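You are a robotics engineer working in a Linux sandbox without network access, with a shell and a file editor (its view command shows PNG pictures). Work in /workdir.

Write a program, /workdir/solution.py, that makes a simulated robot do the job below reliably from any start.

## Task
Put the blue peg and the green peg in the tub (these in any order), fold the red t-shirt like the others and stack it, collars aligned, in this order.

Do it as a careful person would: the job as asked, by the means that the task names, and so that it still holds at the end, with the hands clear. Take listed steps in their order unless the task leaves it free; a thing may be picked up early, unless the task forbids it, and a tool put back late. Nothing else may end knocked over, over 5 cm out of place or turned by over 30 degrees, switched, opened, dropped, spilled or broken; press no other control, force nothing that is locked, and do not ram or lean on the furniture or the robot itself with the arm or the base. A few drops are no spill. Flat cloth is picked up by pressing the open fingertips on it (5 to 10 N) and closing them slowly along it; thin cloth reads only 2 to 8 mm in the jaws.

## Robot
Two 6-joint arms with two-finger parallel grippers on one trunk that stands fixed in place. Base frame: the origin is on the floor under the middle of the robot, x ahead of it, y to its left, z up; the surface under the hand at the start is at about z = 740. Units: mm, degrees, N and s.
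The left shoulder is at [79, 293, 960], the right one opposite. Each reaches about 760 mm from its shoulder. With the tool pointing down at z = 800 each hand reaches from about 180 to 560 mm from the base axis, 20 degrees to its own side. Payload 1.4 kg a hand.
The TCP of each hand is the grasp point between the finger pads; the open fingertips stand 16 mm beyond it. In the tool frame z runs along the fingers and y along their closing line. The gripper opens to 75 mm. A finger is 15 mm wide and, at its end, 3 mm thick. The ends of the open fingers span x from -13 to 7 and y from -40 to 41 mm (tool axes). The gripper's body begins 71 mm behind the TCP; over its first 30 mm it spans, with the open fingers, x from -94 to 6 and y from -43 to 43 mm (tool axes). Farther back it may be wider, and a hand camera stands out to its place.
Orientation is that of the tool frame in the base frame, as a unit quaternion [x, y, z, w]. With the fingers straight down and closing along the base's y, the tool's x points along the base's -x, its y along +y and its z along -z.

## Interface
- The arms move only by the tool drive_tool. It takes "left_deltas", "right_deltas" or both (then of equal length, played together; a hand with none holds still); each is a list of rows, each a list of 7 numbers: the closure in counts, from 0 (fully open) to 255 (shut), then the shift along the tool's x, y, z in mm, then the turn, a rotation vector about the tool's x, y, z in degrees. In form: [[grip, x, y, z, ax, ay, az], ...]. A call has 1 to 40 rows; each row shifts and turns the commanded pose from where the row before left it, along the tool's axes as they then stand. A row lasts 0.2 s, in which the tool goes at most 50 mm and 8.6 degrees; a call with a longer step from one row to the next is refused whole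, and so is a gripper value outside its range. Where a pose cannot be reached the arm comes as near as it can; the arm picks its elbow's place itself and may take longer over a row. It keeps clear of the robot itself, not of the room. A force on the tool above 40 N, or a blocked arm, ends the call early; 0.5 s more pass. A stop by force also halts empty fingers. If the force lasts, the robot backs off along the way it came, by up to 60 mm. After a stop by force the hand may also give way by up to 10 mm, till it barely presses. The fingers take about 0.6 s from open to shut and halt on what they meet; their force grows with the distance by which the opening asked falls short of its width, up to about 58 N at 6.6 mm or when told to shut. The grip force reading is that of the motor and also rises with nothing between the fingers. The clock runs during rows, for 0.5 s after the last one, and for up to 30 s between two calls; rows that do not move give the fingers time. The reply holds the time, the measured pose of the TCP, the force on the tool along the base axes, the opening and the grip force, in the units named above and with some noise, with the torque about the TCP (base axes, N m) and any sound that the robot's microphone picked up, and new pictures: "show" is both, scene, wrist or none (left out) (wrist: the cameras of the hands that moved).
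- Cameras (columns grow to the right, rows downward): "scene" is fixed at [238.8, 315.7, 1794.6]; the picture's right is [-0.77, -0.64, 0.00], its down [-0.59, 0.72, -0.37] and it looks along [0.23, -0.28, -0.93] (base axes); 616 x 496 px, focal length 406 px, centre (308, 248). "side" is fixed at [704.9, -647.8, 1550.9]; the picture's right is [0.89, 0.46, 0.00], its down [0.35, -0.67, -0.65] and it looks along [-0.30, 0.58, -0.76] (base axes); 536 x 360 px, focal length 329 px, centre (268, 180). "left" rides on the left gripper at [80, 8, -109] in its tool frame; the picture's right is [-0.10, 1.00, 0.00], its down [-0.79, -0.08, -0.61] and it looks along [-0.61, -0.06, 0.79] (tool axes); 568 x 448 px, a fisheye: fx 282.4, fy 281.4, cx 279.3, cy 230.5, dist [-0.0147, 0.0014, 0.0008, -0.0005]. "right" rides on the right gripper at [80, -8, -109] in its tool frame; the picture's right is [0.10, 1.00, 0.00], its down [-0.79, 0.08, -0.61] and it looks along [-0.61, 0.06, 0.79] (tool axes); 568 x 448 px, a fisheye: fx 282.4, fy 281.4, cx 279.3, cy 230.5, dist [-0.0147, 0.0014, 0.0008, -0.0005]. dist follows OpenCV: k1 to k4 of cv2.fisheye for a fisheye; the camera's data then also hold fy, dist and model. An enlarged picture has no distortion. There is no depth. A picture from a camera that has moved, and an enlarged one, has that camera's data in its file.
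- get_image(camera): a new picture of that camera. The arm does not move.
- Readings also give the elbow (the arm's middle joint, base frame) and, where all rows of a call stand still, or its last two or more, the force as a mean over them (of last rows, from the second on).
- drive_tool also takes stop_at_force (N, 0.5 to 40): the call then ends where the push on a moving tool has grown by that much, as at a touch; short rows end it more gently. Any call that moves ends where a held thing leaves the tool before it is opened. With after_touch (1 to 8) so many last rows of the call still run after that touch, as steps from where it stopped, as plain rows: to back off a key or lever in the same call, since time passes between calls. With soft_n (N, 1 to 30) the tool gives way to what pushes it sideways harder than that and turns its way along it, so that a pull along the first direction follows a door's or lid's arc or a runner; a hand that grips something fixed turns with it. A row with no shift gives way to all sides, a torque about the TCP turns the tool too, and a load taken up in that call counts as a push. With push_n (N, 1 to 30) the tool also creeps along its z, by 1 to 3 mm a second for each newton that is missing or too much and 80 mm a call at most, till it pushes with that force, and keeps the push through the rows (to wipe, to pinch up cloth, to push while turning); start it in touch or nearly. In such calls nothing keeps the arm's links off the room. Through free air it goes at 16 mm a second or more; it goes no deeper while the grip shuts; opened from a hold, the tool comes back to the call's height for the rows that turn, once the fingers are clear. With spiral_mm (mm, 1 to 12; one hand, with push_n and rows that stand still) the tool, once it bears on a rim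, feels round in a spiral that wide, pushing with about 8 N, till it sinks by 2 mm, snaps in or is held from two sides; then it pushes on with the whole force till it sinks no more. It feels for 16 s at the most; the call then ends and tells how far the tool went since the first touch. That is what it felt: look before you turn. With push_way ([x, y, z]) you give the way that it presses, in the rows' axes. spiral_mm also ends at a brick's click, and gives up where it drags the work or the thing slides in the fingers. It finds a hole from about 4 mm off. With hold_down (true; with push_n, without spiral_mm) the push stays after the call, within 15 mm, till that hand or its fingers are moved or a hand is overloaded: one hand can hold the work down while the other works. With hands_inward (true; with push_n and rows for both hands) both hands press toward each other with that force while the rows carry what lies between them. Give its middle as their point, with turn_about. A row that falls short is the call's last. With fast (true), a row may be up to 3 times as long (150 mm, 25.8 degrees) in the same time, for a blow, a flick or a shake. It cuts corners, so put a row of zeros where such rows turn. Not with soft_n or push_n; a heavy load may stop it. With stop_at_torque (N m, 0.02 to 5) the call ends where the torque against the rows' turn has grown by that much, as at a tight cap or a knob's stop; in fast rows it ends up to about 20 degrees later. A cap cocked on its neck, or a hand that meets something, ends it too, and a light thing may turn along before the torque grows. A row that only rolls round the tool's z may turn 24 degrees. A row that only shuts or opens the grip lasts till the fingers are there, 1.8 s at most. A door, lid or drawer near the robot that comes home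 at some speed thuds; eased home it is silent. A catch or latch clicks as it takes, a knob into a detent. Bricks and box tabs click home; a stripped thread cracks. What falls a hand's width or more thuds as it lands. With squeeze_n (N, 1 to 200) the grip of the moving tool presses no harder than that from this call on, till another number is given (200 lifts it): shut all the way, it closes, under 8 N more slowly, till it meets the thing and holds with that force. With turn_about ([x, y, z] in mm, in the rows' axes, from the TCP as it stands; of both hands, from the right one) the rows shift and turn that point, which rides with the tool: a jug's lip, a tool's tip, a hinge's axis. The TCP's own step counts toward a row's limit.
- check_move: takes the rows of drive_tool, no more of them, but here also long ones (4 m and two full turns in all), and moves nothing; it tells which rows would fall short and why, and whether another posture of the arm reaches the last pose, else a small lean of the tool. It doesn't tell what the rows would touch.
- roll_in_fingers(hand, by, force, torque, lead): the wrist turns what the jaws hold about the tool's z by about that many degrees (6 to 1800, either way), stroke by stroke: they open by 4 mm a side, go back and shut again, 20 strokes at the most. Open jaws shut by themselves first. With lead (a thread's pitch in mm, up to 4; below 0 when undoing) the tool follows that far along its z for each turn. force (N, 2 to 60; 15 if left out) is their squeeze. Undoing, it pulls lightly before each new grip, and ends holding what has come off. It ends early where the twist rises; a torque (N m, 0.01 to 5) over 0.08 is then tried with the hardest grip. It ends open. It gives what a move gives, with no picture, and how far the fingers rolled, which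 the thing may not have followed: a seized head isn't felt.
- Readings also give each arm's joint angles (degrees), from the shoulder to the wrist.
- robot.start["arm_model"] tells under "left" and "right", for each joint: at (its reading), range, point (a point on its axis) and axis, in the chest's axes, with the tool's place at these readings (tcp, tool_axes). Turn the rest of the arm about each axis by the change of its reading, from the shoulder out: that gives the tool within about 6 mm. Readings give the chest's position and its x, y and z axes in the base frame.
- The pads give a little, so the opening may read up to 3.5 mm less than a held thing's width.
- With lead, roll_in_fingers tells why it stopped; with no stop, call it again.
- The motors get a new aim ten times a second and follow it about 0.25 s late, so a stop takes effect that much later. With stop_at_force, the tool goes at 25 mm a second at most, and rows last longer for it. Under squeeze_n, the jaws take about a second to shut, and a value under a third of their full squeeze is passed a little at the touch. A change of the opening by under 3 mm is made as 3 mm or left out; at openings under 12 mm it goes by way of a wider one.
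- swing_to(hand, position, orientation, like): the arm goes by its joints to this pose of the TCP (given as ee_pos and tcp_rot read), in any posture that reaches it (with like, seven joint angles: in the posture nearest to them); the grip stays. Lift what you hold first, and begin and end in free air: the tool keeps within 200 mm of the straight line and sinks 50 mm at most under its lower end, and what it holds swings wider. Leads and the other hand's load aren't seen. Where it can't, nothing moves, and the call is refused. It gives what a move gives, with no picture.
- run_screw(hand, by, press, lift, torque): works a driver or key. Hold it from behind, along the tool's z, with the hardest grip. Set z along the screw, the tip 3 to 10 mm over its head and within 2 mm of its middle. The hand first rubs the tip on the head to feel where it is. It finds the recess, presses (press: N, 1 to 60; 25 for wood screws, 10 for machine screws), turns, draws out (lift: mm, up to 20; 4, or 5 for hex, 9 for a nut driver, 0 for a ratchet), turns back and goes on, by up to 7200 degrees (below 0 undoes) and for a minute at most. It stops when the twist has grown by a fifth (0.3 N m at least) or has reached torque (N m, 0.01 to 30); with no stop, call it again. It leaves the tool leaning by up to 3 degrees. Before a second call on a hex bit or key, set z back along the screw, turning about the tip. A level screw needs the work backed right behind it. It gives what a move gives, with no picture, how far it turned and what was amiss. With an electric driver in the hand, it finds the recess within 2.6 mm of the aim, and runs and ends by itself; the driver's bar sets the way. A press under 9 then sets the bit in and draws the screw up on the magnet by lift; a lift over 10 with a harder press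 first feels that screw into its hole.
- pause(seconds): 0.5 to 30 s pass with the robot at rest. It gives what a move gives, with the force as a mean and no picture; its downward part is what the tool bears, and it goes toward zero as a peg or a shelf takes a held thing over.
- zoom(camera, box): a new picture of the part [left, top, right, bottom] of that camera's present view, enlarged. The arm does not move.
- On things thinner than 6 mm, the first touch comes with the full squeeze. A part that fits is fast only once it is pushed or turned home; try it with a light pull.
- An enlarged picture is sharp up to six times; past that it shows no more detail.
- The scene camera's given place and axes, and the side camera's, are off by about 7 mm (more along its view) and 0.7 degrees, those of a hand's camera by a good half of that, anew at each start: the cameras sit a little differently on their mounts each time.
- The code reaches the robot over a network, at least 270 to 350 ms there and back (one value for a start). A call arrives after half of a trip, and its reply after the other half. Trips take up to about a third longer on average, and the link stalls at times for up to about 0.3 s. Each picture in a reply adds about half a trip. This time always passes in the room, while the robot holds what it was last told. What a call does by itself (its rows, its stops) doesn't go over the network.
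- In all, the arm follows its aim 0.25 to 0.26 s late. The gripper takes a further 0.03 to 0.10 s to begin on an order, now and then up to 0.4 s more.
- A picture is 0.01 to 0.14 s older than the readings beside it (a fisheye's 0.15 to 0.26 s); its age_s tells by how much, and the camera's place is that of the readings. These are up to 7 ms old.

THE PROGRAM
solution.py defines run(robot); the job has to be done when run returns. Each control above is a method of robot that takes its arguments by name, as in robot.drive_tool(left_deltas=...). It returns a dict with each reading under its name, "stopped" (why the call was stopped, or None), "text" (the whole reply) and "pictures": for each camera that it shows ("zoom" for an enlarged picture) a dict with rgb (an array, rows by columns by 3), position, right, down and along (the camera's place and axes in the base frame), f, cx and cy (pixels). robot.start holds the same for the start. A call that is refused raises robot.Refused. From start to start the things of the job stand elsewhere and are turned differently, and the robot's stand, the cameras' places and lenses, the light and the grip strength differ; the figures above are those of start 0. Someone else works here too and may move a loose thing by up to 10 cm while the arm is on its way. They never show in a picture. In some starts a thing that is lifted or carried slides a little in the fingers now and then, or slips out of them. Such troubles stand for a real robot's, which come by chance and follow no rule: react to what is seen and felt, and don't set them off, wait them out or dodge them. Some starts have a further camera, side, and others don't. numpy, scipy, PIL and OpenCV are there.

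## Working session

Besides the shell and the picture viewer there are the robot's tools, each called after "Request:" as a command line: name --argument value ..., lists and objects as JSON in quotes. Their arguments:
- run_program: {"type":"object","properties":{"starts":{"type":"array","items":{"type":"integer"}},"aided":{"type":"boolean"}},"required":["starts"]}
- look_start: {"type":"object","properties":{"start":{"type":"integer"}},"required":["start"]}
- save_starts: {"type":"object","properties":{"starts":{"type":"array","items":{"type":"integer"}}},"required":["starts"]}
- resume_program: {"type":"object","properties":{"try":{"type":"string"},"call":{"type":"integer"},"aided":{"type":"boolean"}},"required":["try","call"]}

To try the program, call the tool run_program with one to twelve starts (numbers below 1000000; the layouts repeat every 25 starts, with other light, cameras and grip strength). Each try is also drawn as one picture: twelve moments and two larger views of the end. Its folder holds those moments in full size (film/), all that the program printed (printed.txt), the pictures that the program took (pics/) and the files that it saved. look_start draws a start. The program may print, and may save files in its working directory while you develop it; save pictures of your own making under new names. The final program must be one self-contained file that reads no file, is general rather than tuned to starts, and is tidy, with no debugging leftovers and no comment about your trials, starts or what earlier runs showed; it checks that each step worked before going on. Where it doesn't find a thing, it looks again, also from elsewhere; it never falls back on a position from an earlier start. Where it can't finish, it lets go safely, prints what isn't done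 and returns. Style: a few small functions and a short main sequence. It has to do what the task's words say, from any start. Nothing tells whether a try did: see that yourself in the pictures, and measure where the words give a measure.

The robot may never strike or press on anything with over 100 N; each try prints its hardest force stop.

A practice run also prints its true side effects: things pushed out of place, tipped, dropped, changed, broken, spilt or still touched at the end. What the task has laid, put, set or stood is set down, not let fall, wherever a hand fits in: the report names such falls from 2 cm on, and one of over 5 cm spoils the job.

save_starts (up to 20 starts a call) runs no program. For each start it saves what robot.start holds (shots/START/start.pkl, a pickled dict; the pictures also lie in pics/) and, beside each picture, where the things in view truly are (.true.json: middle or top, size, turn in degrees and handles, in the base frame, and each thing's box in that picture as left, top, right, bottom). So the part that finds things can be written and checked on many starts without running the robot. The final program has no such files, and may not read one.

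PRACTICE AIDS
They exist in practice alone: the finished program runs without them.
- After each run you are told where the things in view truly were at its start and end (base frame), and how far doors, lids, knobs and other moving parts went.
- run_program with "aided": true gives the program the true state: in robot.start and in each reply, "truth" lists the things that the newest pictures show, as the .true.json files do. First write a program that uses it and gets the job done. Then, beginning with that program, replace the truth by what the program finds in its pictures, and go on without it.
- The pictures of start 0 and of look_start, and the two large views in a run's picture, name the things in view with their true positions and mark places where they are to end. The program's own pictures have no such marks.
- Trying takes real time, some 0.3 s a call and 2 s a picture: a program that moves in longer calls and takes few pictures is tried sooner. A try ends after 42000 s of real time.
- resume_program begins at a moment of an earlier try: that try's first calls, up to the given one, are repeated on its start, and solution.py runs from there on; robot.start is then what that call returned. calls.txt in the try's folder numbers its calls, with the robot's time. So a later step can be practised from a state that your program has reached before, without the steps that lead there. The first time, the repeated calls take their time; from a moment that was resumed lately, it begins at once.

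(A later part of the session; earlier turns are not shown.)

```bash
cd /workdir/dev; cat cloth.py | head -330
```

```text
# ---------------------------------------------------------------- folding

COLLAR_X, SHOULDER_GRIP_LEAST_X = 207.0, 237.0
BITE = 42.0


class Shirt:
    """The red t-shirt: its measures when flat, and its frame and outline as last seen."""

    def __init__(self, rig):
        self.outline = red_outline(rig, MIDDLE, 400, CLOTH)
        self.frame, flat = flat_shirt(self.outline)
        u, v = flat[:, 0], np.abs(flat[:, 1])
        self.length = np.median(u[(u > 0.9 * u.max()) & (v < 120)])
        self.half = np.median(v[(u > 0.6 * self.length) & (u < 0.9 * self.length)])
        sleeve = np.c_[u, v][v > self.half + 15]
        self.cuff = sleeve[sleeve[:, 1].argmax()], sleeve[(sleeve @ [1, 0.3]).argmax()]
        say('SHIRT',self.frame.origin,round(self.frame.yaw,1),round(self.length),round(self.half),*self.cuff)

    def half_outline(self, side):
        """The outline in the shirt's frame, with v counted toward this side."""
        return self.frame.local(self.outline) * [1, side]

    def look(self, rig, marks):
        """See the shirt anew, knowing it by those parts of its outline that have kept their shape."""
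        self.outline = red_outline(rig, self.frame.world(self.length / 2, 0), 340, CLOTH + 2)
        self.frame = follow(self.frame, marks, self.outline)
        say('LOOK',self.frame.origin,round(self.frame.yaw,1),*[np.array([int(np.max(self.half_outline(s)[abs(self.half_outline(s)[:,0]-u)<4,1],initial=0)) for u in (35,100,160,220,280,340,400,425)]) for s in (1,-1)])


def red_outline(rig, centre, radius, height):
    rig.park()
    picture = rig.look(centre, radius)
    say_picture(rig,picture,centre,radius,height)
    return on_plane(picture, red_contour(picture), height)


def check_unmoved(picture, outline):
    seen = on_plane(picture, edge_pixels(picture), CLOTH + 2)
    seen = seen[np.linalg.norm(seen - picture["position"][:2], axis=1) < 280]
    say('unmoved',len(seen),len(seen) and round(np.median(cKDTree(outline).query(seen)[0]),1))
    if len(seen) > 100 and np.median(cKDTree(outline).query(seen)[0]) > 25:
        raise Trouble("the red t-shirt is not where it was seen")


def slide_into_reach(rig):
    """Draw the flat shirt along under the fingertips till both its ends can be worked on."""
    for _ in range(2):
        shirt = Shirt(rig)
        off_centre = np.clip(abs(shirt.frame.world(shirt.length, 0)[1]) - 55, 0, 45)
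        pull = COLLAR_X + abs(shirt.frame.yaw) - off_centre / 3 - shirt.frame.origin[0]
        if off_centre / 6 - 12 < pull < 4:
            return shirt
        pull += 6 if pull > 0 else -12
        u, stage = 80 if pull < 0 else shirt.length - 50, {}
        for arm in rig.arms.values():
            place = shirt.frame.world(u, 115 * SIDE[arm.name])
            frame = arm.least_lean([at(place, TABLE + 60), at(place + [pull, 0], TABLE + 30)], 0)
            stage[arm] = jaws_at(place, np.zeros(2), frame, 50.0, CLOTH)
            rig.approach(arm, place)
        rig.together(raised(stage, 55))
        errors = rig.touch_down(stage)
        rig.move({arm: [dict(tip=key["tip"] + [pull, 0, errors[arm]], press=P['spress'], step=7), dict(rows=1),
                        dict(tip=key["tip"] + [pull, 0, 30], press=0.0, step=15)] for arm, key in stage.items()})
        rig.retreat(*stage)
    return Shirt(rig)


def jaws_at(inner, outward, frame, gap, floor, **more):
    """One fingertip on the floor at inner, the other one outward of it."""
    return dict(tip=at(inner + outward * gap / 2, floor + 7 * abs(frame[2, 0])), frame=frame, gap=gap, **more)


def raised(stage, height):
    return {arm: dict(key, tip=key["tip"] + height * UP) for arm, key in stage.items()}


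def pinch_edges(rig, shirt, edges, depth=BITE, spare=20):
    """Gather edges (arm: place, outward direction, tool axes) against the inner fingers. Gives the depth."""
    def stage(gap, **more):
        return {arm: jaws_at(edge - bite * outward, outward, frame, gap, floors[arm], **more)
                for arm, (edge, outward, frame) in edges.items()}

    for arm, (edge, _, _) in edges.items():
        rig.approach(arm, edge)
    for more in (0, 7, 13):
        bite, gap, floors = depth + more, depth + more + spare, dict.fromkeys(edges, TABLE + 2)
        pictures = rig.together(raised(stage(gap), 55), dict.fromkeys(edges, {}), show="wrist")["pictures"]
        for arm in edges:
            check_unmoved(mounted(pictures[arm.name], arm, arm.reading, arm.q), shirt.outline)
        floors = {arm: TABLE + 2 + error for arm, error in rig.touch_down(stage(gap)).items()}
        rig.together(*[stage(gap * share, press=2.0) for share in np.linspace(7 / 8, 0, 8)],
                     stage(SHUT, rows=2), stage(SHUT, press=0.0))
        if all(arm.width > 1.2 for arm in edges):
            return bite
        say('MISSED')
        rig.move({arm: [dict(gap=30.0, rows=2), dict(tip=arm.goal["tip"] + 30 * UP)] for arm in edges})
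    raise Trouble("the cloth would not be pinched")


def turn_over(rig, arm, end, frame, rise, wipe):
    """Carry a pinched edge along an arc, let it go and stroke it flat."""
    start, keys = arm.goal, []
    for share in np.linspace(0.1, 1, 10):
        key = blend(start, dict(start, tip=end, frame=frame), (1 - np.cos(np.pi * share)) / 2)
        keys.append(dict(key, tip=key["tip"] + UP * rise * np.sin(np.pi * share), step=25))
    rig.move({arm: keys})
    let_go(rig, {arm: wipe})


def let_go(rig, wipes):
    routes = {}
    for arm, wipe in wipes.items():
        end = arm.goal["tip"] + wipe
        back = unit(arm.base - end[:2])
        routes[arm] = [dict(gap=26.0, rows=2), dict(rows=2), dict(tip=end, step=12),
                       dict(tip=end + at(10 * back, 25), step=15), dict(tip=end + at(30 * back, 55))]
    rig.move(routes)
    rig.retreat(*wipes)


def nearer_arm(rig, *places):
    return min(rig.arms.values(), key=lambda arm: max(np.linalg.norm(place - arm.base) for place in places))


def fold_hem(rig, shirt, side, crease):
    """Turn the lower part of one side in."""
    outline = shirt.half_outline(side)
    outline = outline[outline[:, 0] > 0.55 * shirt.length]
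    corner = outline[(outline @ [0.6, 1.0]).argmax()]

    def edge_point(distance):
        ring = outline[np.abs(np.linalg.norm(outline - corner, axis=1) - distance) < 4]
        return ring[(ring @ [-1, 0.3]).argmax()]

    yaw = shirt.frame.yaw + side * np.clip(0.6 * bearing(edge_point(15) - edge_point(65)), -5, 20)
    edge, outward = shirt.frame.world(*edge_point(P['back']) * [1, side]), along(yaw + 90 * side)
    end = at(shirt.frame.world(shirt.length - P['back'], (2 * crease - shirt.half + BITE - P['more']) * side), CLOTH + 12)
    wipe = at(P['wipe'] * along(shirt.frame.yaw - side * P['wdir']), P['wrise'])
    arm = nearer_arm(rig, edge, (end + wipe)[:2])
    first = arm.least_lean([at(edge - BITE * outward, CLOTH), at(edge, CLOTH + 50)], yaw)
    last = arm.least_lean([end + wipe, end + 40 * UP], shirt.frame.yaw - 10 * side,
                          least=int(np.degrees(np.arccos(-first[2, 2]))))
    say('hem',arm.name,first[:,2],last[:,2])
    pinch_edges(rig, shirt, {arm: (edge, outward, first)})
    turn_over(rig, arm, end, last, P['rise'], wipe)


def fold_sleeve(rig, shirt, side, crease):
    """Lay a sleeve over onto the back, which turns the upper part of that side in."""
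    arm, outline = rig.left if side > 0 else rig.right, shirt.half_outline(side)
    upper, lower = shirt.cuff
    middle, turn = upper + P['share'] * (lower - upper), bearing(lower - upper)
    edge = shirt.frame.world(*(middle + outline[outline[:, 1].argmax()] - upper) * [1, side])
    before, after = shirt.frame.yaw + side * turn, shirt.frame.yaw - side * turn
    bite = pinch_edges(rig, shirt, {arm: (edge, along(before + 90 * side), attitude(before))}, P['sbite'])
    u, v = middle - bite * along(turn + 90)
    short = P['short1'] if shirt.half_outline(-side)[:, 1].max() > shirt.half else P['short2']
    end = at(shirt.frame.world(u, (2 * crease - v + short) * side), CLOTH + 14)
    wipe = at(P['swipe'] * along(after - 90 * side), 4)
    last = arm.least_lean([end + 70 * UP, end + wipe], after, bearing(end[:2] - arm.base))
    turn_over(rig, arm, end, last, 0.85 * (v - crease), wipe)


def fold_side(rig, shirt, side, crease):
    """Fold one side in along the line v = crease."""
    marks = shirt.frame.local(shirt.outline)[shirt.half_outline(side)[:, 1] < 55][::2]
    for _ in range(6):
        u, v = shirt.half_outline(side).T
        try:
            if v[u > 0.8 * shirt.length].max() > crease + 30:
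                fold_hem(rig, shirt, side, crease)
            elif v.max() > crease + 70:
                fold_sleeve(rig, shirt, side, crease)
            else:
                return
        except Trouble as trouble:
            let_go_safely(rig, trouble)
        shirt.look(rig, marks)
    raise Trouble("a side of the red t-shirt is not folded in")


def shoulder_axes(arm, frame, pitch, roll=0.0, toe=0.0):
    return attitude(frame.yaw - (90 + toe) * SIDE[arm.name], pitch, roll * SIDE[arm.name])


def shoulder_hold(frame, grips, u, height, pitch, roll=0.0):
    stage = {}
    for arm, grip in grips.items():
        tip = at(frame.world(*(grip + [u, P['spread'] * SIDE[arm.name]])), TABLE + height)
        choices = [shoulder_axes(arm, frame, pitch + more, roll) for more in range(0, 22, 3)]
        stage[arm] = dict(tip=tip, frame=next((axes for axes in choices if arm.reaches(tip, axes, elbow=24)), choices[-1]), step=25)
    return stage


def grip_shoulders(rig, shirt):
    """Pinch both shoulders of the strip. Gives a frame midway between the grips, and their places in it."""
    for margin, more in ((P['margin'], 0), (12, 7), (9, 12)):
        edges = {}
        for arm in rig.arms.values():
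            u, v = shirt.half_outline(SIDE[arm.name]).T
            widest = v[(u > 35) & (u < 60)].max()
            across = np.clip(widest - margin, min(70, widest - 9), 79)
            edges[arm] = np.array([u[np.abs(v - across) < 4].min(), across * SIDE[arm.name]])
            rig.approach(arm, shirt.frame.world(100, 230 * SIDE[arm.name]))
        say('shoulders',np.array(list(edges.values())).ravel())
        u, v = np.mean(list(edges.values()), axis=0)
        frame, grips = Frame(shirt.frame.world(u, v), shirt.frame.yaw), {arm: edges[arm] - [u, v] for arm in edges}
        depth = max(P['line'] - u, 32) + more
        room = min(frame.world(*grip)[0] for grip in grips.values()) - SHOULDER_GRIP_LEAST_X
        spare = np.clip(2 * room + depth, -6, 14)
        say('depth',round(depth),round(spare))
        try:
            rig.together(shoulder_hold(frame, grips, 45, 100, 24))
            bite = pinch_edges(rig, shirt, {arm: (frame.world(*grip), -along(frame.yaw - P['toe'] * SIDE[arm.name]),
                                                  shoulder_axes(arm, frame, 24, toe=P['toe'])) for arm, grip in grips.items()}, depth, spare)
            return Frame(frame.world(bite, 0), frame.yaw), grips, shirt.length - u - bite
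        except Trouble as trouble:
            let_go_safely(rig, trouble)
            shirt.look(rig, shirt.frame.local(shirt.outline)[::2])
    raise Trouble("the shoulders of the red t-shirt would not be pinched")


def find_hem(rig, frame, expected):
    """The middle of the strip's hem in this frame, as far as the hands leave it in view."""
    picture = rig.look(frame.world(*expected), 200)
    u, v = (frame.local(on_plane(picture, red_contour(picture), CLOTH)) - expected).T
    end = np.max(u[np.abs(v) < 50], initial=-99)
    v = v[np.abs(u - end) < 25]
    say('hem seen',expected,round(end),len(v) and (round(v.min()),round(v.max())))
    if abs(end) > 30:
        return expected
    return expected + [end, (v.min() + v.max()) / 2 if np.ptp(v) > 145 else 0.0]


def fold_collar(rig, shirt):
    """Lift the strip by its shoulders and lay its upper half over the lower one."""
    frame, grips, hanging = grip_shoulders(rig, shirt)
    rig.together(shoulder_hold(frame, grips, 0, 60, 24), shoulder_hold(frame, grips, -10, P['h'], 30))
    u, v = frame.local(shirt.outline).T
    v = v[u > u.max() - 40]
    hem, half = find_hem(rig, frame, np.array([hanging - 0.66 * P['h'], (v.min() + v.max()) / 2])), shirt.length / 2
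    crease = Frame(frame.world(hem[0] - half, 0), frame.yaw + bearing([half, hem[1]]))
    radius, way = hanging - half + P['over'], []
    for angle in np.linspace(0.2, np.pi / 2, 7):
        way.append(shoulder_hold(crease, grips, radius * np.sin(angle), 30 + (radius - 22) * np.cos(angle),
                                 30 - 4 * angle, P['croll'] * angle / 1.57 + P['flip'] * np.sin(2 * angle)))
    rig.together(*way)
    let_go(rig, dict.fromkeys(grips, at(P['cwipe'] * along(crease.yaw), P['cwipe'] / 4)))
    return Frame(crease.world(half / 2, 0), crease.yaw)


# ---------------------------------------------------------------- stacking

PILE_TOP = TABLE + 42
HAND_CAMERA, CAMERA_LEAST_X, CAMERA_LEAST_Z = np.array([80.0, 0.0, -109.0]), 190.0, 895.0
SCOOP_TILT, SCOOP_GAP = 66, 50.0
PAT_LEAST_X = 240.0


def squared(outline, yaw):
    """Middle frame and size of a roughly rectangular outline, headed near yaw."""
    hull = cv2.approxPolyDP(cv2.convexHull(outline.astype(np.float32)), 2, True)[:, 0]
    edges = (np.roll(hull, 1, 0) - hull) @ [1, 1j]
    turn = np.degrees(np.angle(np.sum(np.abs(edges) ** 2 * np.exp(4j * np.angle(edges))))) / 4
    return boxed(outline, yaw + wrap(turn - yaw, 90))


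def yellow_outline(picture, centre=np.array([330.0, 0.0]), radius=650):
    rgb, places = top_view(picture, centre, radius, PILE_TOP - 8, 2.0)
    glare = np.maximum(0, rgb[..., 0] / 500 - 0.4)
    strength = (yellowness(dict(rgb=rgb)) + glare) * (rgb.max(2) > 45) * (np.abs(places[..., 0] - 350) < 230)
    level = (cv2.blur(strength, (45, 45)).max() + np.median(strength[strength > 0])) / 2
    found = contours(cv2.morphologyEx((strength > level).astype(np.uint8), cv2.MORPH_OPEN, np.ones((3, 3))))
    if found and area(found[0]) * 4 > 10000:
        return places[tuple(found[0].astype(int).T[::-1])]
    return None


def view_from_above(rig, place):
    arm, tip = rig.right, at(place, 990)
    rig.approach(arm, place)
    frame = arm.least_lean([tip], -90, bearing(place - arm.base))
    picture = rig.peek(arm, dict(tip=tip, frame=frame, gap=OPEN))
    rig.park(arm)
    return picture


def find_pile(rig):
    """Frame at the middle of the top folded shirt, headed toward its collar, and its size."""
    place = centroid(rig.find(yellow_outline, "the pile"))
    outline = yellow_outline(view_from_above(rig, place), place, 260)
    if outline is None:
        raise Trouble("the pile is not where it was seen")
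    pile, size = max((squared(outline, yaw) for yaw in (0, 90)), key=lambda box: box[1][0])
    u, v = pile.local(outline).T
    if (np.abs(v) + u).max() > (np.abs(v) - u).max() + 4:
        pile = Frame(pile.origin, wrap(pile.yaw + 180))
    say('PILE hand',pile.origin,round(pile.yaw,1),size,round(mirror_axis(outline).yaw,1),round((np.abs(v) + u).max() - (np.abs(v) - u).max()))
    seen = yellow_outline(rig.look(pile.origin, 220), pile.origin, 200)
    if seen is not None:
        pile = Frame(follow(pile, pile.local(outline), seen).origin, pile.yaw)
    say('PILE',pile.origin)
    return pile, size + 8


def side_hold(arm, packet, u, v, splay, floor, tilt, gap=SHUT, back=0.0, rear=0.0, **more):
    """Fingers pointing in from the packet's side, the lower one at (u, v) on the floor, or back from there."""
    outward, angle, spread = packet.yaw + 90 * SIDE[arm.name] + splay, np.radians(tilt), max(gap, 10) / 2
    place = packet.world(u, v * SIDE[arm.name]) + along(outward) * (back / np.cos(np.radians(splay)) - spread * np.cos(angle))
    frame = spin(at(along(outward), 0) * np.radians(rear * SIDE[arm.name])) @ leaning(wrap(outward + 90, 180), outward + 180, tilt)
    return dict(tip=at(place, floor + (3 + spread) * np.sin(angle)), gap=gap, frame=frame, **more)


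def plan_landing(rig, pile, v):
    """Where the left hand holds the packet, where it lets go, and where the right hand then draws it."""
    arm = rig.left

    def cost(choice):
        return np.sum(((np.array(choice) - [P['g'], 0, 0, 0]) / [8, 6, 22, 30]) ** 2)

    for u, ahead, aside, splay in sorted(product(range(P['g'], 110, 5), range(0, 30, 5), range(0, 110, 8),
                                                 range(-40, 50, 5)), key=cost):
        goal = Frame(pile.world(ahead, 0), pile.yaw)
        target = Frame(goal.world(aside * (115 - u) / 70, aside), pile.yaw)
        low, high = (side_hold(arm, target, u, v, splay, PILE_TOP + height, P['ltilt'], rear=rear)
                     for height, rear in ((8, 0), (P['low'], P['rear'])))
        if within_reach(arm, low, high):
```

```bash
cd /workdir/dev; cat cloth.py | tail -n +331; cat dbg.py e19.py mk.sh sum.sh
```

```text
            say('PLAN',u,ahead,aside,splay)
            return u, splay, target, goal
    raise Trouble("the left hand cannot reach the pile")


def within_reach(arm, *keys):
    def clear(key):
        tcp, axes = arm.chain(arm.inverse(key["tip"], key["frame"])[0])[:2]
        x, _, z = tcp + axes @ HAND_CAMERA
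        return x > CAMERA_LEAST_X or z > CAMERA_LEAST_Z

    return all(arm.reaches(key["tip"], key["frame"], elbow=24) and clear(key) for key in keys)


def scoop_splay(arm, packet, u, v, wanted):
    """The direction nearest to the wanted one from which a hand gets under the packet."""
    for splay in sorted(range(-25, 30, 5), key=lambda splay: abs(splay - wanted)):
        if within_reach(arm, *(side_hold(arm, packet, u, v, splay, TABLE + height, SCOOP_TILT, SCOOP_GAP, back)
                               for height, back in ((0, 0), (0, 60), (90, 60)))):
            return splay
    raise Trouble(f"the {arm.name} hand cannot get under the folded t-shirt")


def scoop_up(rig, hold):
    """Slide the lower fingers under the packet's sides and shut the jaws."""
    def stage(height, back, gap=SCOOP_GAP, **more):
        return {arm: hold(arm, floors[arm] + height, SCOOP_TILT, gap=gap, back=back, **more) for arm in floors}

    floors, outside = dict.fromkeys(rig.arms.values(), TABLE), P['depth'] + 24
    for arm, key in stage(0, outside + 120).items():
        rig.approach(arm, key["tip"][:2] + [50, 0])
    rig.together(stage(90, outside))
    floors = {arm: TABLE + error for arm, error in rig.touch_down(stage(0, outside)).items()}
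    rig.together(stage(10, outside, press=0.0), stage(1, outside - 4, step=4), stage(1, 0, step=7), stage(1, 0))
    rig.together(stage(1, 0, SHUT, rows=6), stage(1, 0, SHUT, rows=3), squeeze_n=25)
    check_packet_held(rig)


def check_packet_held(rig):
    if min(arm.width for arm in rig.arms.values()) < 2:
        raise Trouble("the folded t-shirt is not in both hands")


def lay_off(rig, arm, hold):
    """Open a side hold, and draw the fingers out sideways."""
    opened = hold(gap=26.0, rows=3)
    rig.move({arm: [hold(step=6), opened, dict(rows=2),
                    dict(tip=opened["tip"] + [0, 52 * SIDE[arm.name], 10], step=10)]}, squeeze_n=200)


def stack(rig, packet, width, pile):
    """Carry the packet in both hands, and lay it on the pile backward, which draws its hanging collar end out."""
    left, right, v = rig.left, rig.right, width / 2 - P['depth']
    u, splay, target, goal = plan_landing(rig, pile, v)
    first = {left: scoop_splay(left, packet, u, v, splay), right: scoop_splay(right, packet, u, v, P['rsplay'])}
    say('PLAN first',*first.values())

    def holds(frame, floor, sag, share=1.0, rear=0.0, lag=0.0, **more):
        def right_hold(tilt, out=0, **more):
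            return side_hold(right, frame, u - lag, v - 2 * sag + out, first[right] + (P['rsplay'] - first[right]) * share, floor, tilt, rear=rear * P['rshare'] * tilt / 50, **more)

        tilt = next((tilt for tilt in range(int(58 - 8 * share), 0, -3)
                     if within_reach(right, right_hold(tilt), right_hold(tilt, 55 * (sag < 2)))), 0)
        return {right: right_hold(tilt, **more), left: side_hold(left, frame, u, v, first[left] + (splay - first[left]) * share,
                                                         floor, SCOOP_TILT + (P['ltilt'] - SCOOP_TILT) * share, rear=rear, **more)}

    def between(a, b, share):
        return Frame(a.origin + (b.origin - a.origin) * share, a.yaw + (b.yaw - a.yaw) * share)

    high, rear, sag = PILE_TOP + P['H'] - u, P['rear'], P['sag']
    overs = (Frame(target.world(ahead, aside), target.yaw)
             for ahead in range(int(P['sweep'] - u - pile.local(target.origin)[0]), 0, -10) for aside in range(0, ahead + 30, 5))
    over = next((frame for frame in overs if within_reach(left, holds(frame, high, 0, rear=rear)[left])), target)
    say('PLAN over',target.local(over.origin),[round(np.degrees(np.arccos(-holds(f,PILE_TOP+h,g,rear=r)[right]['frame'][2,2]))) for f,h,g,r in ((over,P['H']-u,sag,rear),(target,P['low'],sag,rear),(target,8,1,0))])
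    scoop_up(rig, lambda arm, *more, **named: side_hold(arm, packet, u, v, first[arm], *more, **named))
    rig.together(holds(Frame(packet.world(0, -sag), packet.yaw), high - 45, sag, 0, step=12),
                 *[holds(between(packet, over, share), high, sag, share, rear * share, step=25)
                   for share in (0.25, 0.5, 0.75, 1)])
    check_packet_held(rig)
    lag, drag = P['lag'] * target.local(over.origin)[1], np.linalg.norm(goal.origin - target.origin)
    rig.together(holds(between(over, target, 0.1), high - 25, sag, rear=rear, step=12),
                 holds(between(over, target, 0.75), PILE_TOP + P['low'] + 5, sag, rear=rear, lag=lag, step=10),
                 holds(target, PILE_TOP + P['low'], sag, rear=rear, lag=lag, step=10),
                 holds(target, PILE_TOP + 22, P['loose'], rear=rear / 3, lag=lag, step=6))
    for arm, frame in ((left, target), (right, goal)):
        lift = P['lift'] * drag * (arm is right)
        rig.move({arm: [holds(between(target, frame, share), PILE_TOP + 20 + height, P['loose'], lag=lag, step=6)[arm]
                        for share, height in ((0.2, lift), (0.85, lift), (1, 0))]})
        floor = PILE_TOP + 8 + arm.shortfall()[2]
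        lay_off(rig, arm, lambda **more: holds(frame, floor, P['loose'], lag=lag, **more)[arm])
    rig.retreat(left, right)


def find_packet(rig, expected):
    """Frame at the middle of the folded shirt's crease, its length, and its width where it is to be held."""
    outline = red_outline(rig, expected.origin, 240, TABLE + 14)
    box, size = squared(outline, expected.yaw)
    u, v = box.local(outline).T
    crease = np.percentile(u[(u < 0) & (np.abs(v) < 60)], 30)
    beside = np.abs(u - crease - 80) < 45
    left, right = np.median(v[beside & (v > 0)]), np.median(v[beside & (v < 0)])
    say('PACKET',box.origin,round(box.yaw,1),size,'fill',round(area(outline)/size.prod(),2),'sides',round(left),round(right)); dump(rig,'packet')
    return Frame(box.world(crease, (left + right) / 2), box.yaw), u.max() - crease, left - right


def pat_flat(rig, pile):
    """Press the air out of the top shirt with the open fingertips."""
    arm = rig.right
    rig.approach(arm, pile.origin)
    for u, v in ((25, 42), (25, -42), (-30, -42), (-30, 42), (-85, 42), (-85, -42)):
        place = np.maximum(pile.world(u, v), [PAT_LEAST_X, -np.inf])
        stage = {arm: dict(tip=at(place, PILE_TOP + 12), frame=attitude(pile.yaw), gap=56.0, press=0.0)}
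        rig.together(raised(stage, 50))
        rig.touch_down(stage)
        rig.together(raised(stage, 50), step=12)
    rig.retreat(arm)


def check_stacked(rig, pile, size):
    picture = view_from_above(rig, pile.origin)
    outline = on_plane(picture, red_contour(picture), PILE_TOP + 18)
    say_picture(rig,picture,pile.origin,200,PILE_TOP+18)
    local = pile.local(outline)
    say('RESULT',local.min(0)+size/2,local.max(0)-size/2,round(squared(outline,pile.yaw)[0].yaw-pile.yaw,1))
    if np.abs(np.r_[local.min(0) + size / 2, local.max(0) - size / 2]).max() > 25:
        raise Trouble("the red t-shirt does not lie square on the pile")


def fold_shirt(rig):
    """Fold the shirt as wide as those on the pile. Gives a frame at the middle of the packet."""
    _, size = find_pile(rig)
    shirt = slide_into_reach(rig)
    first = -1 if shirt.frame.world(shirt.length, 0)[1] > 0 else 1
    for side in (first, -first):
        fold_side(rig, shirt, side, size[1] / 2)
    truth(rig,'strip')
    return fold_collar(rig, shirt)


def stack_shirt(rig, folded):
    """Move the folded shirt from its place on the table onto the pile."""
    for _ in range(3):
        pile, size = find_pile(rig); truth(rig,'packet')
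        packet, length, width = find_packet(rig, folded)
        if np.abs([length, width] - size).max() > 55:
            raise Trouble("the red t-shirt is not folded neatly")
        try:
            stack(rig, packet, width, Frame(pile.world(P['ahead'] - max(length, size[0] - 4) / 2, P['side']), pile.yaw))
        except Trouble as trouble:
            let_go_safely(rig, trouble)
        folded = Frame(centroid(red_outline(rig, (folded.origin + pile.origin) / 2, 450, CLOTH)), folded.yaw)
        if np.linalg.norm(folded.origin - pile.origin) < 100:
            truth(rig,'final')
            pat_flat(rig, pile)
            return check_stacked(rig, pile, size)
    raise Trouble("the red t-shirt is not on the pile")


def fold_and_stack(rig):
    stack_shirt(rig, fold_shirt(rig))

# ---- development helpers
import os,time,pickle,sys
np.set_printoptions(precision=1,suppress=True,linewidth=200)
T0=time.time()
def say(*a):
    with open('log.txt','a') as f: print(f'[{time.time()-T0:5.0f}]',*a,file=f)
_move=Rig.move
def _logged(self,routes,step=35.0,**o):
    f=sys._getframe(1)
    while f.f_code.co_name in ('together','peek'): f=f.f_back
    tag=f.f_code.co_name
    try: return _move(self,routes,step,**o)
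    finally:
        r=self.reply
        odd=[l for l in r['text'].split('\n') if not l.startswith(('time_s','left_','right_','chest','left joints','right joints'))]
        if odd: say('TEXT',odd)
        for arm in routes:
            tip,fr=arm.pose()
            if hasattr(arm,'aim'):
              with open('lag.txt','a') as f: print(arm.name[0],round(tip[2]),arm.goal['press'],*np.degrees(np.r_[arm.q,np.radians(arm.lead),arm.aim-arm.q]).round(2),*(arm.reading[0]-arm.chain(arm.q)[0]).round(1),tag,file=f)
            say(f"{r['time_s']:6.1f}",tag,arm.name[0],'goal',arm.goal['tip'],'off',tip-arm.goal['tip'],'rot',np.degrees(turn_between(arm.goal['frame'],fr)),'F',np.array(r[arm.name+'_wrist_force']),'w',arm.width,r['stopped'] or '')
Rig.move=_logged
SIDECAM={}
def side_view(rig,c,rad,name=None):
    if 'p' not in SIDECAM:
        try: SIDECAM['p']=rig.robot.start['pictures'].get('side') or rig.robot.get_image(camera='side')['pictures']['side']
        except Exception: SIDECAM['p']=rig.scene
    p=SIDECAM['p'];px=project(p,np.array([at(np.array(c[:2])+rad*along(a),z) for a in range(0,360,30) for z in (740,740+rad/2)]))
    size=np.array(p['rgb'].shape[1::-1]);box=np.r_[np.clip(px.min(0),0,size-20),np.clip(px.max(0),20,size)]
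    return rig.robot.zoom(camera='scene' if p is rig.scene else 'side',box=[int(b) for b in box])['pictures']['zoom']
def ortho(p,z,c,rad,name,s=1.0):
    xs=np.arange(c[0]+rad,c[0]-rad,-s);ys=np.arange(c[1]+rad,c[1]-rad,-s)
    X=np.stack([*np.meshgrid(xs,ys,indexing='ij'),np.full((len(xs),len(ys)),z)],-1);uv=project(p,X).astype(np.float32)
    im=cv2.remap(np.ascontiguousarray(p['rgb'][:,:,::-1]),uv[...,0],uv[...,1],cv2.INTER_LINEAR)
    for x in range(0,1000,50):
        for y in range(-1000,1000,50): cv2.circle(im,(int((ys[0]-y)/s),int((xs[0]-x)/s)),1,(255,255,0) if x%100 or y%100 else (0,255,255),-1)
    cv2.imwrite(name+'.png',im)
COUNT=[0]
def say_picture(rig,p,c,rad,z):
    rad=min(rad,290) if rad>250 else 170; name='o%02d'%COUNT[0] if rad>250 else ('final' if z>780 else 'packet'); COUNT[0]+=1
    ortho(p,z,c,rad,name,rad/300); dump(rig,name)
def dump(rig,name,**extra):
    st=dict(scene_error=rig.scene_error.tolist(),arms={n:(a.joint_error.tolist(),a.camera_error.tolist(),a.command[0].tolist(),a.command[1].tolist(),float(a.goal['gap'])) for n,a in rig.arms.items()},parked=[a.name for a in rig.parked],t=rig.reply['time_s'],**extra)
    with open('state_'+name+'.txt','w') as f: f.write(repr(st))
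def restore(rig,st):
    rig.scene_error=np.array(st['scene_error'])
    for n,a in rig.arms.items():
        j,t,p,R,g=st['arms'][n];a.joint_error=np.array(j);a.camera_error=np.array(t);a.restart((np.array(p),np.array(R)),g)
    rig.parked={rig.arms[n] for n in st['parked']};rig.reply=rig.robot.start

TRUE={}
def truth(rig,tag):
    r=rig.robot.get_image(camera='scene'); TRUE.update({t['name']:t for t in r.get('truth') or []})
    if tag=='start' or 'red t-shirt' not in TRUE: return
    t=TRUE['red t-shirt']; y=TRUE.get('folded yellow t-shirt'); c=np.array(t.get('own_corners',t['corners'])); nk=np.array(t['neck']); m=np.array(t['centre'])
    f=Frame(y['centre'][:2],wrap(y['yaw']+90,180)) if tag=='final' and y else Frame(m[:2],0); z=782 if tag=='final' else 740
    I=lambda p:' '.join('(%d %d %d)'%(*f.local(q[:2]),q[2]-z) for q in np.atleast_2d(p))
    say('TRUTH',tag,'top',t['top_z']-z,'mid',I(m),'neck',I(nk),'hem',I(c[:2]),'slv',I(c[2:]),{k:v for k,v in t.items() if k not in('name','centre','corners','own_corners','neck','top_z','box','lies_open')} or '')
def start_no(): return int(os.getcwd().split('start')[-1].split('_')[0])

def run(robot):
    import traceback
    try: experiment(robot)
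    except Exception: say('FAILED',traceback.format_exc()[-700:])
DEBUG=False

P=dict(spress=3.,back=54,more=0,wipe=45,wdir=90,wrise=8,rise=55,short1=8,short2=0,margin=15,spread=8,h=275,over=34,croll=-10,toe=10,
       depth=37,ltilt=74,H=230,low=35,sag=2,sweep=180,loose=1,side=-6,g=75,rear=25,rshare=.6,rsplay=-25,share=0.3,sbite=42,swipe=55,ahead=4,
       line=56,flip=0,cwipe=0,lag=.09,lift=.5)
VARIANTS={0:dict(),1:dict(cwipe=20),2:dict(),3:dict(flip=-20),4:dict(),5:dict(flip=-20),6:dict(),7:dict(cwipe=20),8:dict(),9:dict(line=66,flip=-25),10:dict(line=66,cwipe=25),11:dict(),12:dict()}
def experiment(robot):
    rig=Rig(robot); P.update(VARIANTS[start_no()%25]); say(VARIANTS[start_no()%25])
    say('fit',calibrate(rig)); dump(rig,'cal'); truth(rig,'start')
    try:
        stow_peg(rig,'blue',TUB_FLOOR); stow_peg(rig,'green',TUB_FLOOR+12)
    except Trouble as t: say('PEGFAIL',t)
    try: fold_and_stack(rig)
    finally:
        side_view(rig,[320,-410],220); truth(rig,'final')
#!/bin/bash
cd /workdir/dev; cat core.py "$@" > ../solution.py; python3 -m py_compile ../solution.py; date
#!/bin/bash
cd /workdir/runs; L=$(ls | tail -1 | cut -c1-3); for d in $(ls -d ${1:-$L}_* | sort -t t -k3 -n); do echo "== ${d#*start} $(head -1 $d/log.txt | cut -c9- | tr -d "' {}")"; grep -E "TROUBLE|PEGFAIL|Trouble:|Error|PACKET|PLAN|RESULT|MISSED${2:+|$2}" $d/log.txt | sed 's/^\[[ 0-9]*\]//' | cut -c1-160; grep LOOK $d/log.txt | tail -1 | cut -c13-; done
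```

```bash
cd /workdir/dev; diff cloth_v5.py cloth.py; cat e17.py | head -12; ls; ls ../runs | tail -40 | tr '\n' ' '
```

```text
5c5
< COLLAR_X, SHOULDER_LEAST_X = 207.0, 227.0
---
> COLLAR_X, SHOULDER_GRIP_LEAST_X = 207.0, 237.0
204c204,205
<             across = v[(u > 35) & (u < 60)].max() - margin
---
>             widest = v[(u > 35) & (u < 60)].max()
>             across = np.clip(widest - margin, min(70, widest - 9), 79)
210,212c211,214
<         cramped = SHOULDER_LEAST_X - min(frame.world(*grip)[0] for grip in grips.values())
<         depth = min(P['cbite'] + more + 2 * max(cramped, 0), 52)
<         say('depth',depth)
---
>         depth = max(P['line'] - u, 32) + more
>         room = min(frame.world(*grip)[0] for grip in grips.values()) - SHOULDER_GRIP_LEAST_X
>         spare = np.clip(2 * room + depth, -6, 14)
>         say('depth',round(depth),round(spare))
216c218
<                                                   shoulder_axes(arm, frame, 24, toe=P['toe'])) for arm, grip in grips.items()}, depth, 14)
---
>                                                   shoulder_axes(arm, frame, 24, toe=P['toe'])) for arm, grip in grips.items()}, depth, spare)
225,228c227,230
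<     """The middle of the strip's hem in this frame, unless the hands hide it."""
<     picture = rig.look(frame.world(expected, 0), 200)
<     u, v = frame.local(on_plane(picture, red_contour(picture), CLOTH)).T
<     end = np.max(u[np.abs(v) < 50], initial=0)
---
>     """The middle of the strip's hem in this frame, as far as the hands leave it in view."""
>     picture = rig.look(frame.world(*expected), 200)
>     u, v = (frame.local(on_plane(picture, red_contour(picture), CLOTH)) - expected).T
>     end = np.max(u[np.abs(v) < 50], initial=-99)
230,233c232,235
<     say('hem seen',round(end),round(expected),len(v) and (round(v.min()),round(v.max())))
<     if abs(end - expected) > 30:
<         return np.array([expected, 0.0])
<     return np.array([end, (v.min() + v.max()) / 2 if np.ptp(v) > 145 else 0.0])
---
>     say('hem seen',expected,round(end),len(v) and (round(v.min()),round(v.max())))
>     if abs(end) > 30:
>         return expected
>     return expected + [end, (v.min() + v.max()) / 2 if np.ptp(v) > 145 else 0.0]
240c242,244
<     hem, half = find_hem(rig, frame, hanging - 0.66 * P['h']), shirt.length / 2
---
>     u, v = frame.local(shirt.outline).T
>     v = v[u > u.max() - 40]
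>     hem, half = find_hem(rig, frame, np.array([hanging - 0.66 * P['h'], (v.min() + v.max()) / 2])), shirt.length / 2
244,246c248,249
<         slack = 1 - P['slack'] * np.sin(2 * angle)
<         way.append(shoulder_hold(crease, grips, slack * radius * np.sin(angle), 30 + slack * (radius - 22) * np.cos(angle),
<                                  30 - 4 * angle, P['croll'] * angle / 1.57))
---
>         way.append(shoulder_hold(crease, grips, radius * np.sin(angle), 30 + (radius - 22) * np.cos(angle),
>                                  30 - 4 * angle, P['croll'] * angle / 1.57 + P['flip'] * np.sin(2 * angle)))
248c251
<     let_go(rig, dict.fromkeys(grips, np.zeros(3)))
---
>     let_go(rig, dict.fromkeys(grips, at(P['cwipe'] * along(crease.yaw), P['cwipe'] / 4)))
256a260
> PAT_LEAST_X = 240.0
374c378
<                     dict(tip=opened["tip"] + [0, 52 * SIDE[arm.name], 10], step=10)]}, squeeze_n=200, show='wrist')
---
>                     dict(tip=opened["tip"] + [0, 52 * SIDE[arm.name], 10], step=10)]}, squeeze_n=200)
384c388
<     def holds(frame, floor, sag, share=1.0, rear=0.0, **more):
---
>     def holds(frame, floor, sag, share=1.0, rear=0.0, lag=0.0, **more):
386c390
<             return side_hold(right, frame, u, v - 2 * sag + out, first[right] + (P['rsplay'] - first[right]) * share, floor, tilt, rear=rear * P['rshare'] * tilt / 50, **more)
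---
>             return side_hold(right, frame, u - lag, v - 2 * sag + out, first[right] + (P['rsplay'] - first[right]) * share, floor, tilt, rear=rear * P['rshare'] * tilt / 50, **more)
404c408
<                    for share in (0.25, 0.5, 0.75, 1)], show='wrist'); side_view(rig,pile.world(110,0),220)
---
>                    for share in (0.25, 0.5, 0.75, 1)])
405a410
>     lag, drag = P['lag'] * target.local(over.origin)[1], np.linalg.norm(goal.origin - target.origin)
407,409c412,414
<                  holds(between(over, target, 0.75), PILE_TOP + P['low'] + 5, sag, rear=rear, step=10),
<                  holds(target, PILE_TOP + P['low'], sag, rear=rear, step=10), show='wrist'); side_view(rig,pile.world(110,0),220)
<     rig.together(holds(target, PILE_TOP + 22, P['loose'], rear=rear / 3, step=6), show='wrist')
---
>                  holds(between(over, target, 0.75), PILE_TOP + P['low'] + 5, sag, rear=rear, lag=lag, step=10),
>                  holds(target, PILE_TOP + P['low'], sag, rear=rear, lag=lag, step=10),
>                  holds(target, PILE_TOP + 22, P['loose'], rear=rear / 3, lag=lag, step=6))
411c416,418
<         rig.move({arm: [holds(frame, PILE_TOP + 20, P['loose'], step=6)[arm]]})
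---
>         lift = P['lift'] * drag * (arm is right)
>         rig.move({arm: [holds(between(target, frame, share), PILE_TOP + 20 + height, P['loose'], lag=lag, step=6)[arm]
>                         for share, height in ((0.2, lift), (0.85, lift), (1, 0))]})
413c420
<         lay_off(rig, arm, lambda **more: holds(frame, floor, P['loose'], **more)[arm])
---
>         lay_off(rig, arm, lambda **more: holds(frame, floor, P['loose'], lag=lag, **more)[arm])
428a436,448
> def pat_flat(rig, pile):
>     """Press the air out of the top shirt with the open fingertips."""
>     arm = rig.right
>     rig.approach(arm, pile.origin)
>     for u, v in ((25, 42), (25, -42), (-30, -42), (-30, 42), (-85, 42), (-85, -42)):
>         place = np.maximum(pile.world(u, v), [PAT_LEAST_X, -np.inf])
>         stage = {arm: dict(tip=at(place, PILE_TOP + 12), frame=attitude(pile.yaw), gap=56.0, press=0.0)}
>         rig.together(raised(stage, 50))
>         rig.touch_down(stage)
>         rig.together(raised(stage, 50), step=12)
>     rig.retreat(arm)
> 
> 
431,432c451,452
<     outline = on_plane(picture, red_contour(picture), PILE_TOP + 12)
<     say_picture(rig,picture,pile.origin,200,PILE_TOP+12)
---
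>     outline = on_plane(picture, red_contour(picture), PILE_TOP + 18)
>     say_picture(rig,picture,pile.origin,200,PILE_TOP+18)
439c459,460
< def fold_and_stack(rig):
---
> def fold_shirt(rig):
>     """Fold the shirt as wide as those on the pile. Gives a frame at the middle of the packet."""
446,451c467,490
<     folded = fold_collar(rig, shirt)
<     pile, _ = find_pile(rig); truth(rig,'packet')
<     packet, length, width = find_packet(rig, folded)
<     stack(rig, packet, width, Frame(pile.world(P['ahead'] - length / 2, P['side']), pile.yaw))
<     P['pile']=pile
<     check_stacked(rig, pile, size)
---
>     return fold_collar(rig, shirt)
> 
> 
> def stack_shirt(rig, folded):
>     """Move the folded shirt from its place on the table onto the pile."""
>     for _ in range(3):
>         pile, size = find_pile(rig); truth(rig,'packet')
>         packet, length, width = find_packet(rig, folded)
>         if np.abs([length, width] - size).max() > 55:
>             raise Trouble("the red t-shirt is not folded neatly")
>         try:
>             stack(rig, packet, width, Frame(pile.world(P['ahead'] - max(length, size[0] - 4) / 2, P['side']), pile.yaw))
>         except Trouble as trouble:
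>             let_go_safely(rig, trouble)
>         folded = Frame(centroid(red_outline(rig, (folded.origin + pile.origin) / 2, 450, CLOTH)), folded.yaw)
>         if np.linalg.norm(folded.origin - pile.origin) < 100:
>             truth(rig,'final')
>             pat_flat(rig, pile)
>             return check_stacked(rig, pile, size)
>     raise Trouble("the red t-shirt is not on the pile")
> 
> 
> def fold_and_stack(rig):
>     stack_shirt(rig, fold_shirt(rig))

P=dict(spress=3.,back=54,more=-3,wipe=45,wdir=90,wrise=8,rise=55,short1=8,short2=-6,margin=15,spread=6,h=275,over=38,croll=-10,toe=10,
       depth=37,ltilt=74,H=230,low=35,sag=10,sweep=180,loose=1,side=-5,g=70,rear=25,rshare=.6,rsplay=-25,share=0.3,sbite=42,swipe=55,cbite=34,slack=0.05,ahead=3)
VARIANTS={0:dict(),
 1:dict(sag=6,rear=15,spread=3),
 2:dict(g=60,rear=20,sbite=46),
 3:dict(g=80,slack=0),
 4:dict(sag=6,low=45,spread=3,sbite=46),
 5:dict(g=60,sag=4,rear=10,slack=0),
 6:dict(rear=15,sweep=160),
 7:dict(sag=4,spread=3,slack=0),
 8:dict(sbite=46),
a1.py
a2.py
a3.py
a3.txt
a4.py
a5.py
a6.py
a7.py
a8.py
a9.py
b1.py
b2.py
b3.py
b4.py
b5.py
b6.py
b7.py
build_019.py
c1.py
cloth.py
cloth_v1.py
cloth_v2.py
cloth_v3.py
cloth_v4.py
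cloth_v5.py
core.py
core_v1.py
core_v2.py
core_v3.py
core_v4.py
dbg.py
e1.py
e10.py
e11.py
e12.py
e13.py
e14.py
e15.py
e16.py
e17.py
e18.py
e19.py
e2.py
e3.py
e4.py
e5.py
e6.py
e7.py
e8.py
e9.py
f1.py
f2.py
f3.py
f4.py
kin.py
lib.py
mk.sh
mock.py
p1.py
pegs.py
pegs_v1.py
pegs_v2.py
pegs_v5.py
rep.sh
sheet.py
st.py
sum.sh
t1.py
tp.py
view.py
022_start108 022_start109 022_start110 022_start112 023_start125 023_start126 023_start127 023_start128 023_start129 023_start130 023_start131 023_start132 023_start133 023_start135 023_start136 023_start137 024_start150 024_start151 024_start152 024_start153 024_start154 024_start155 024_start156 024_start157 024_start158 024_start159 024_start160 024_start162 025_start175 025_start176 025_start177 025_start178 025_start179 025_start180 025_start181 025_start182 025_start183 025_start184 025_start185 025_start187 
```

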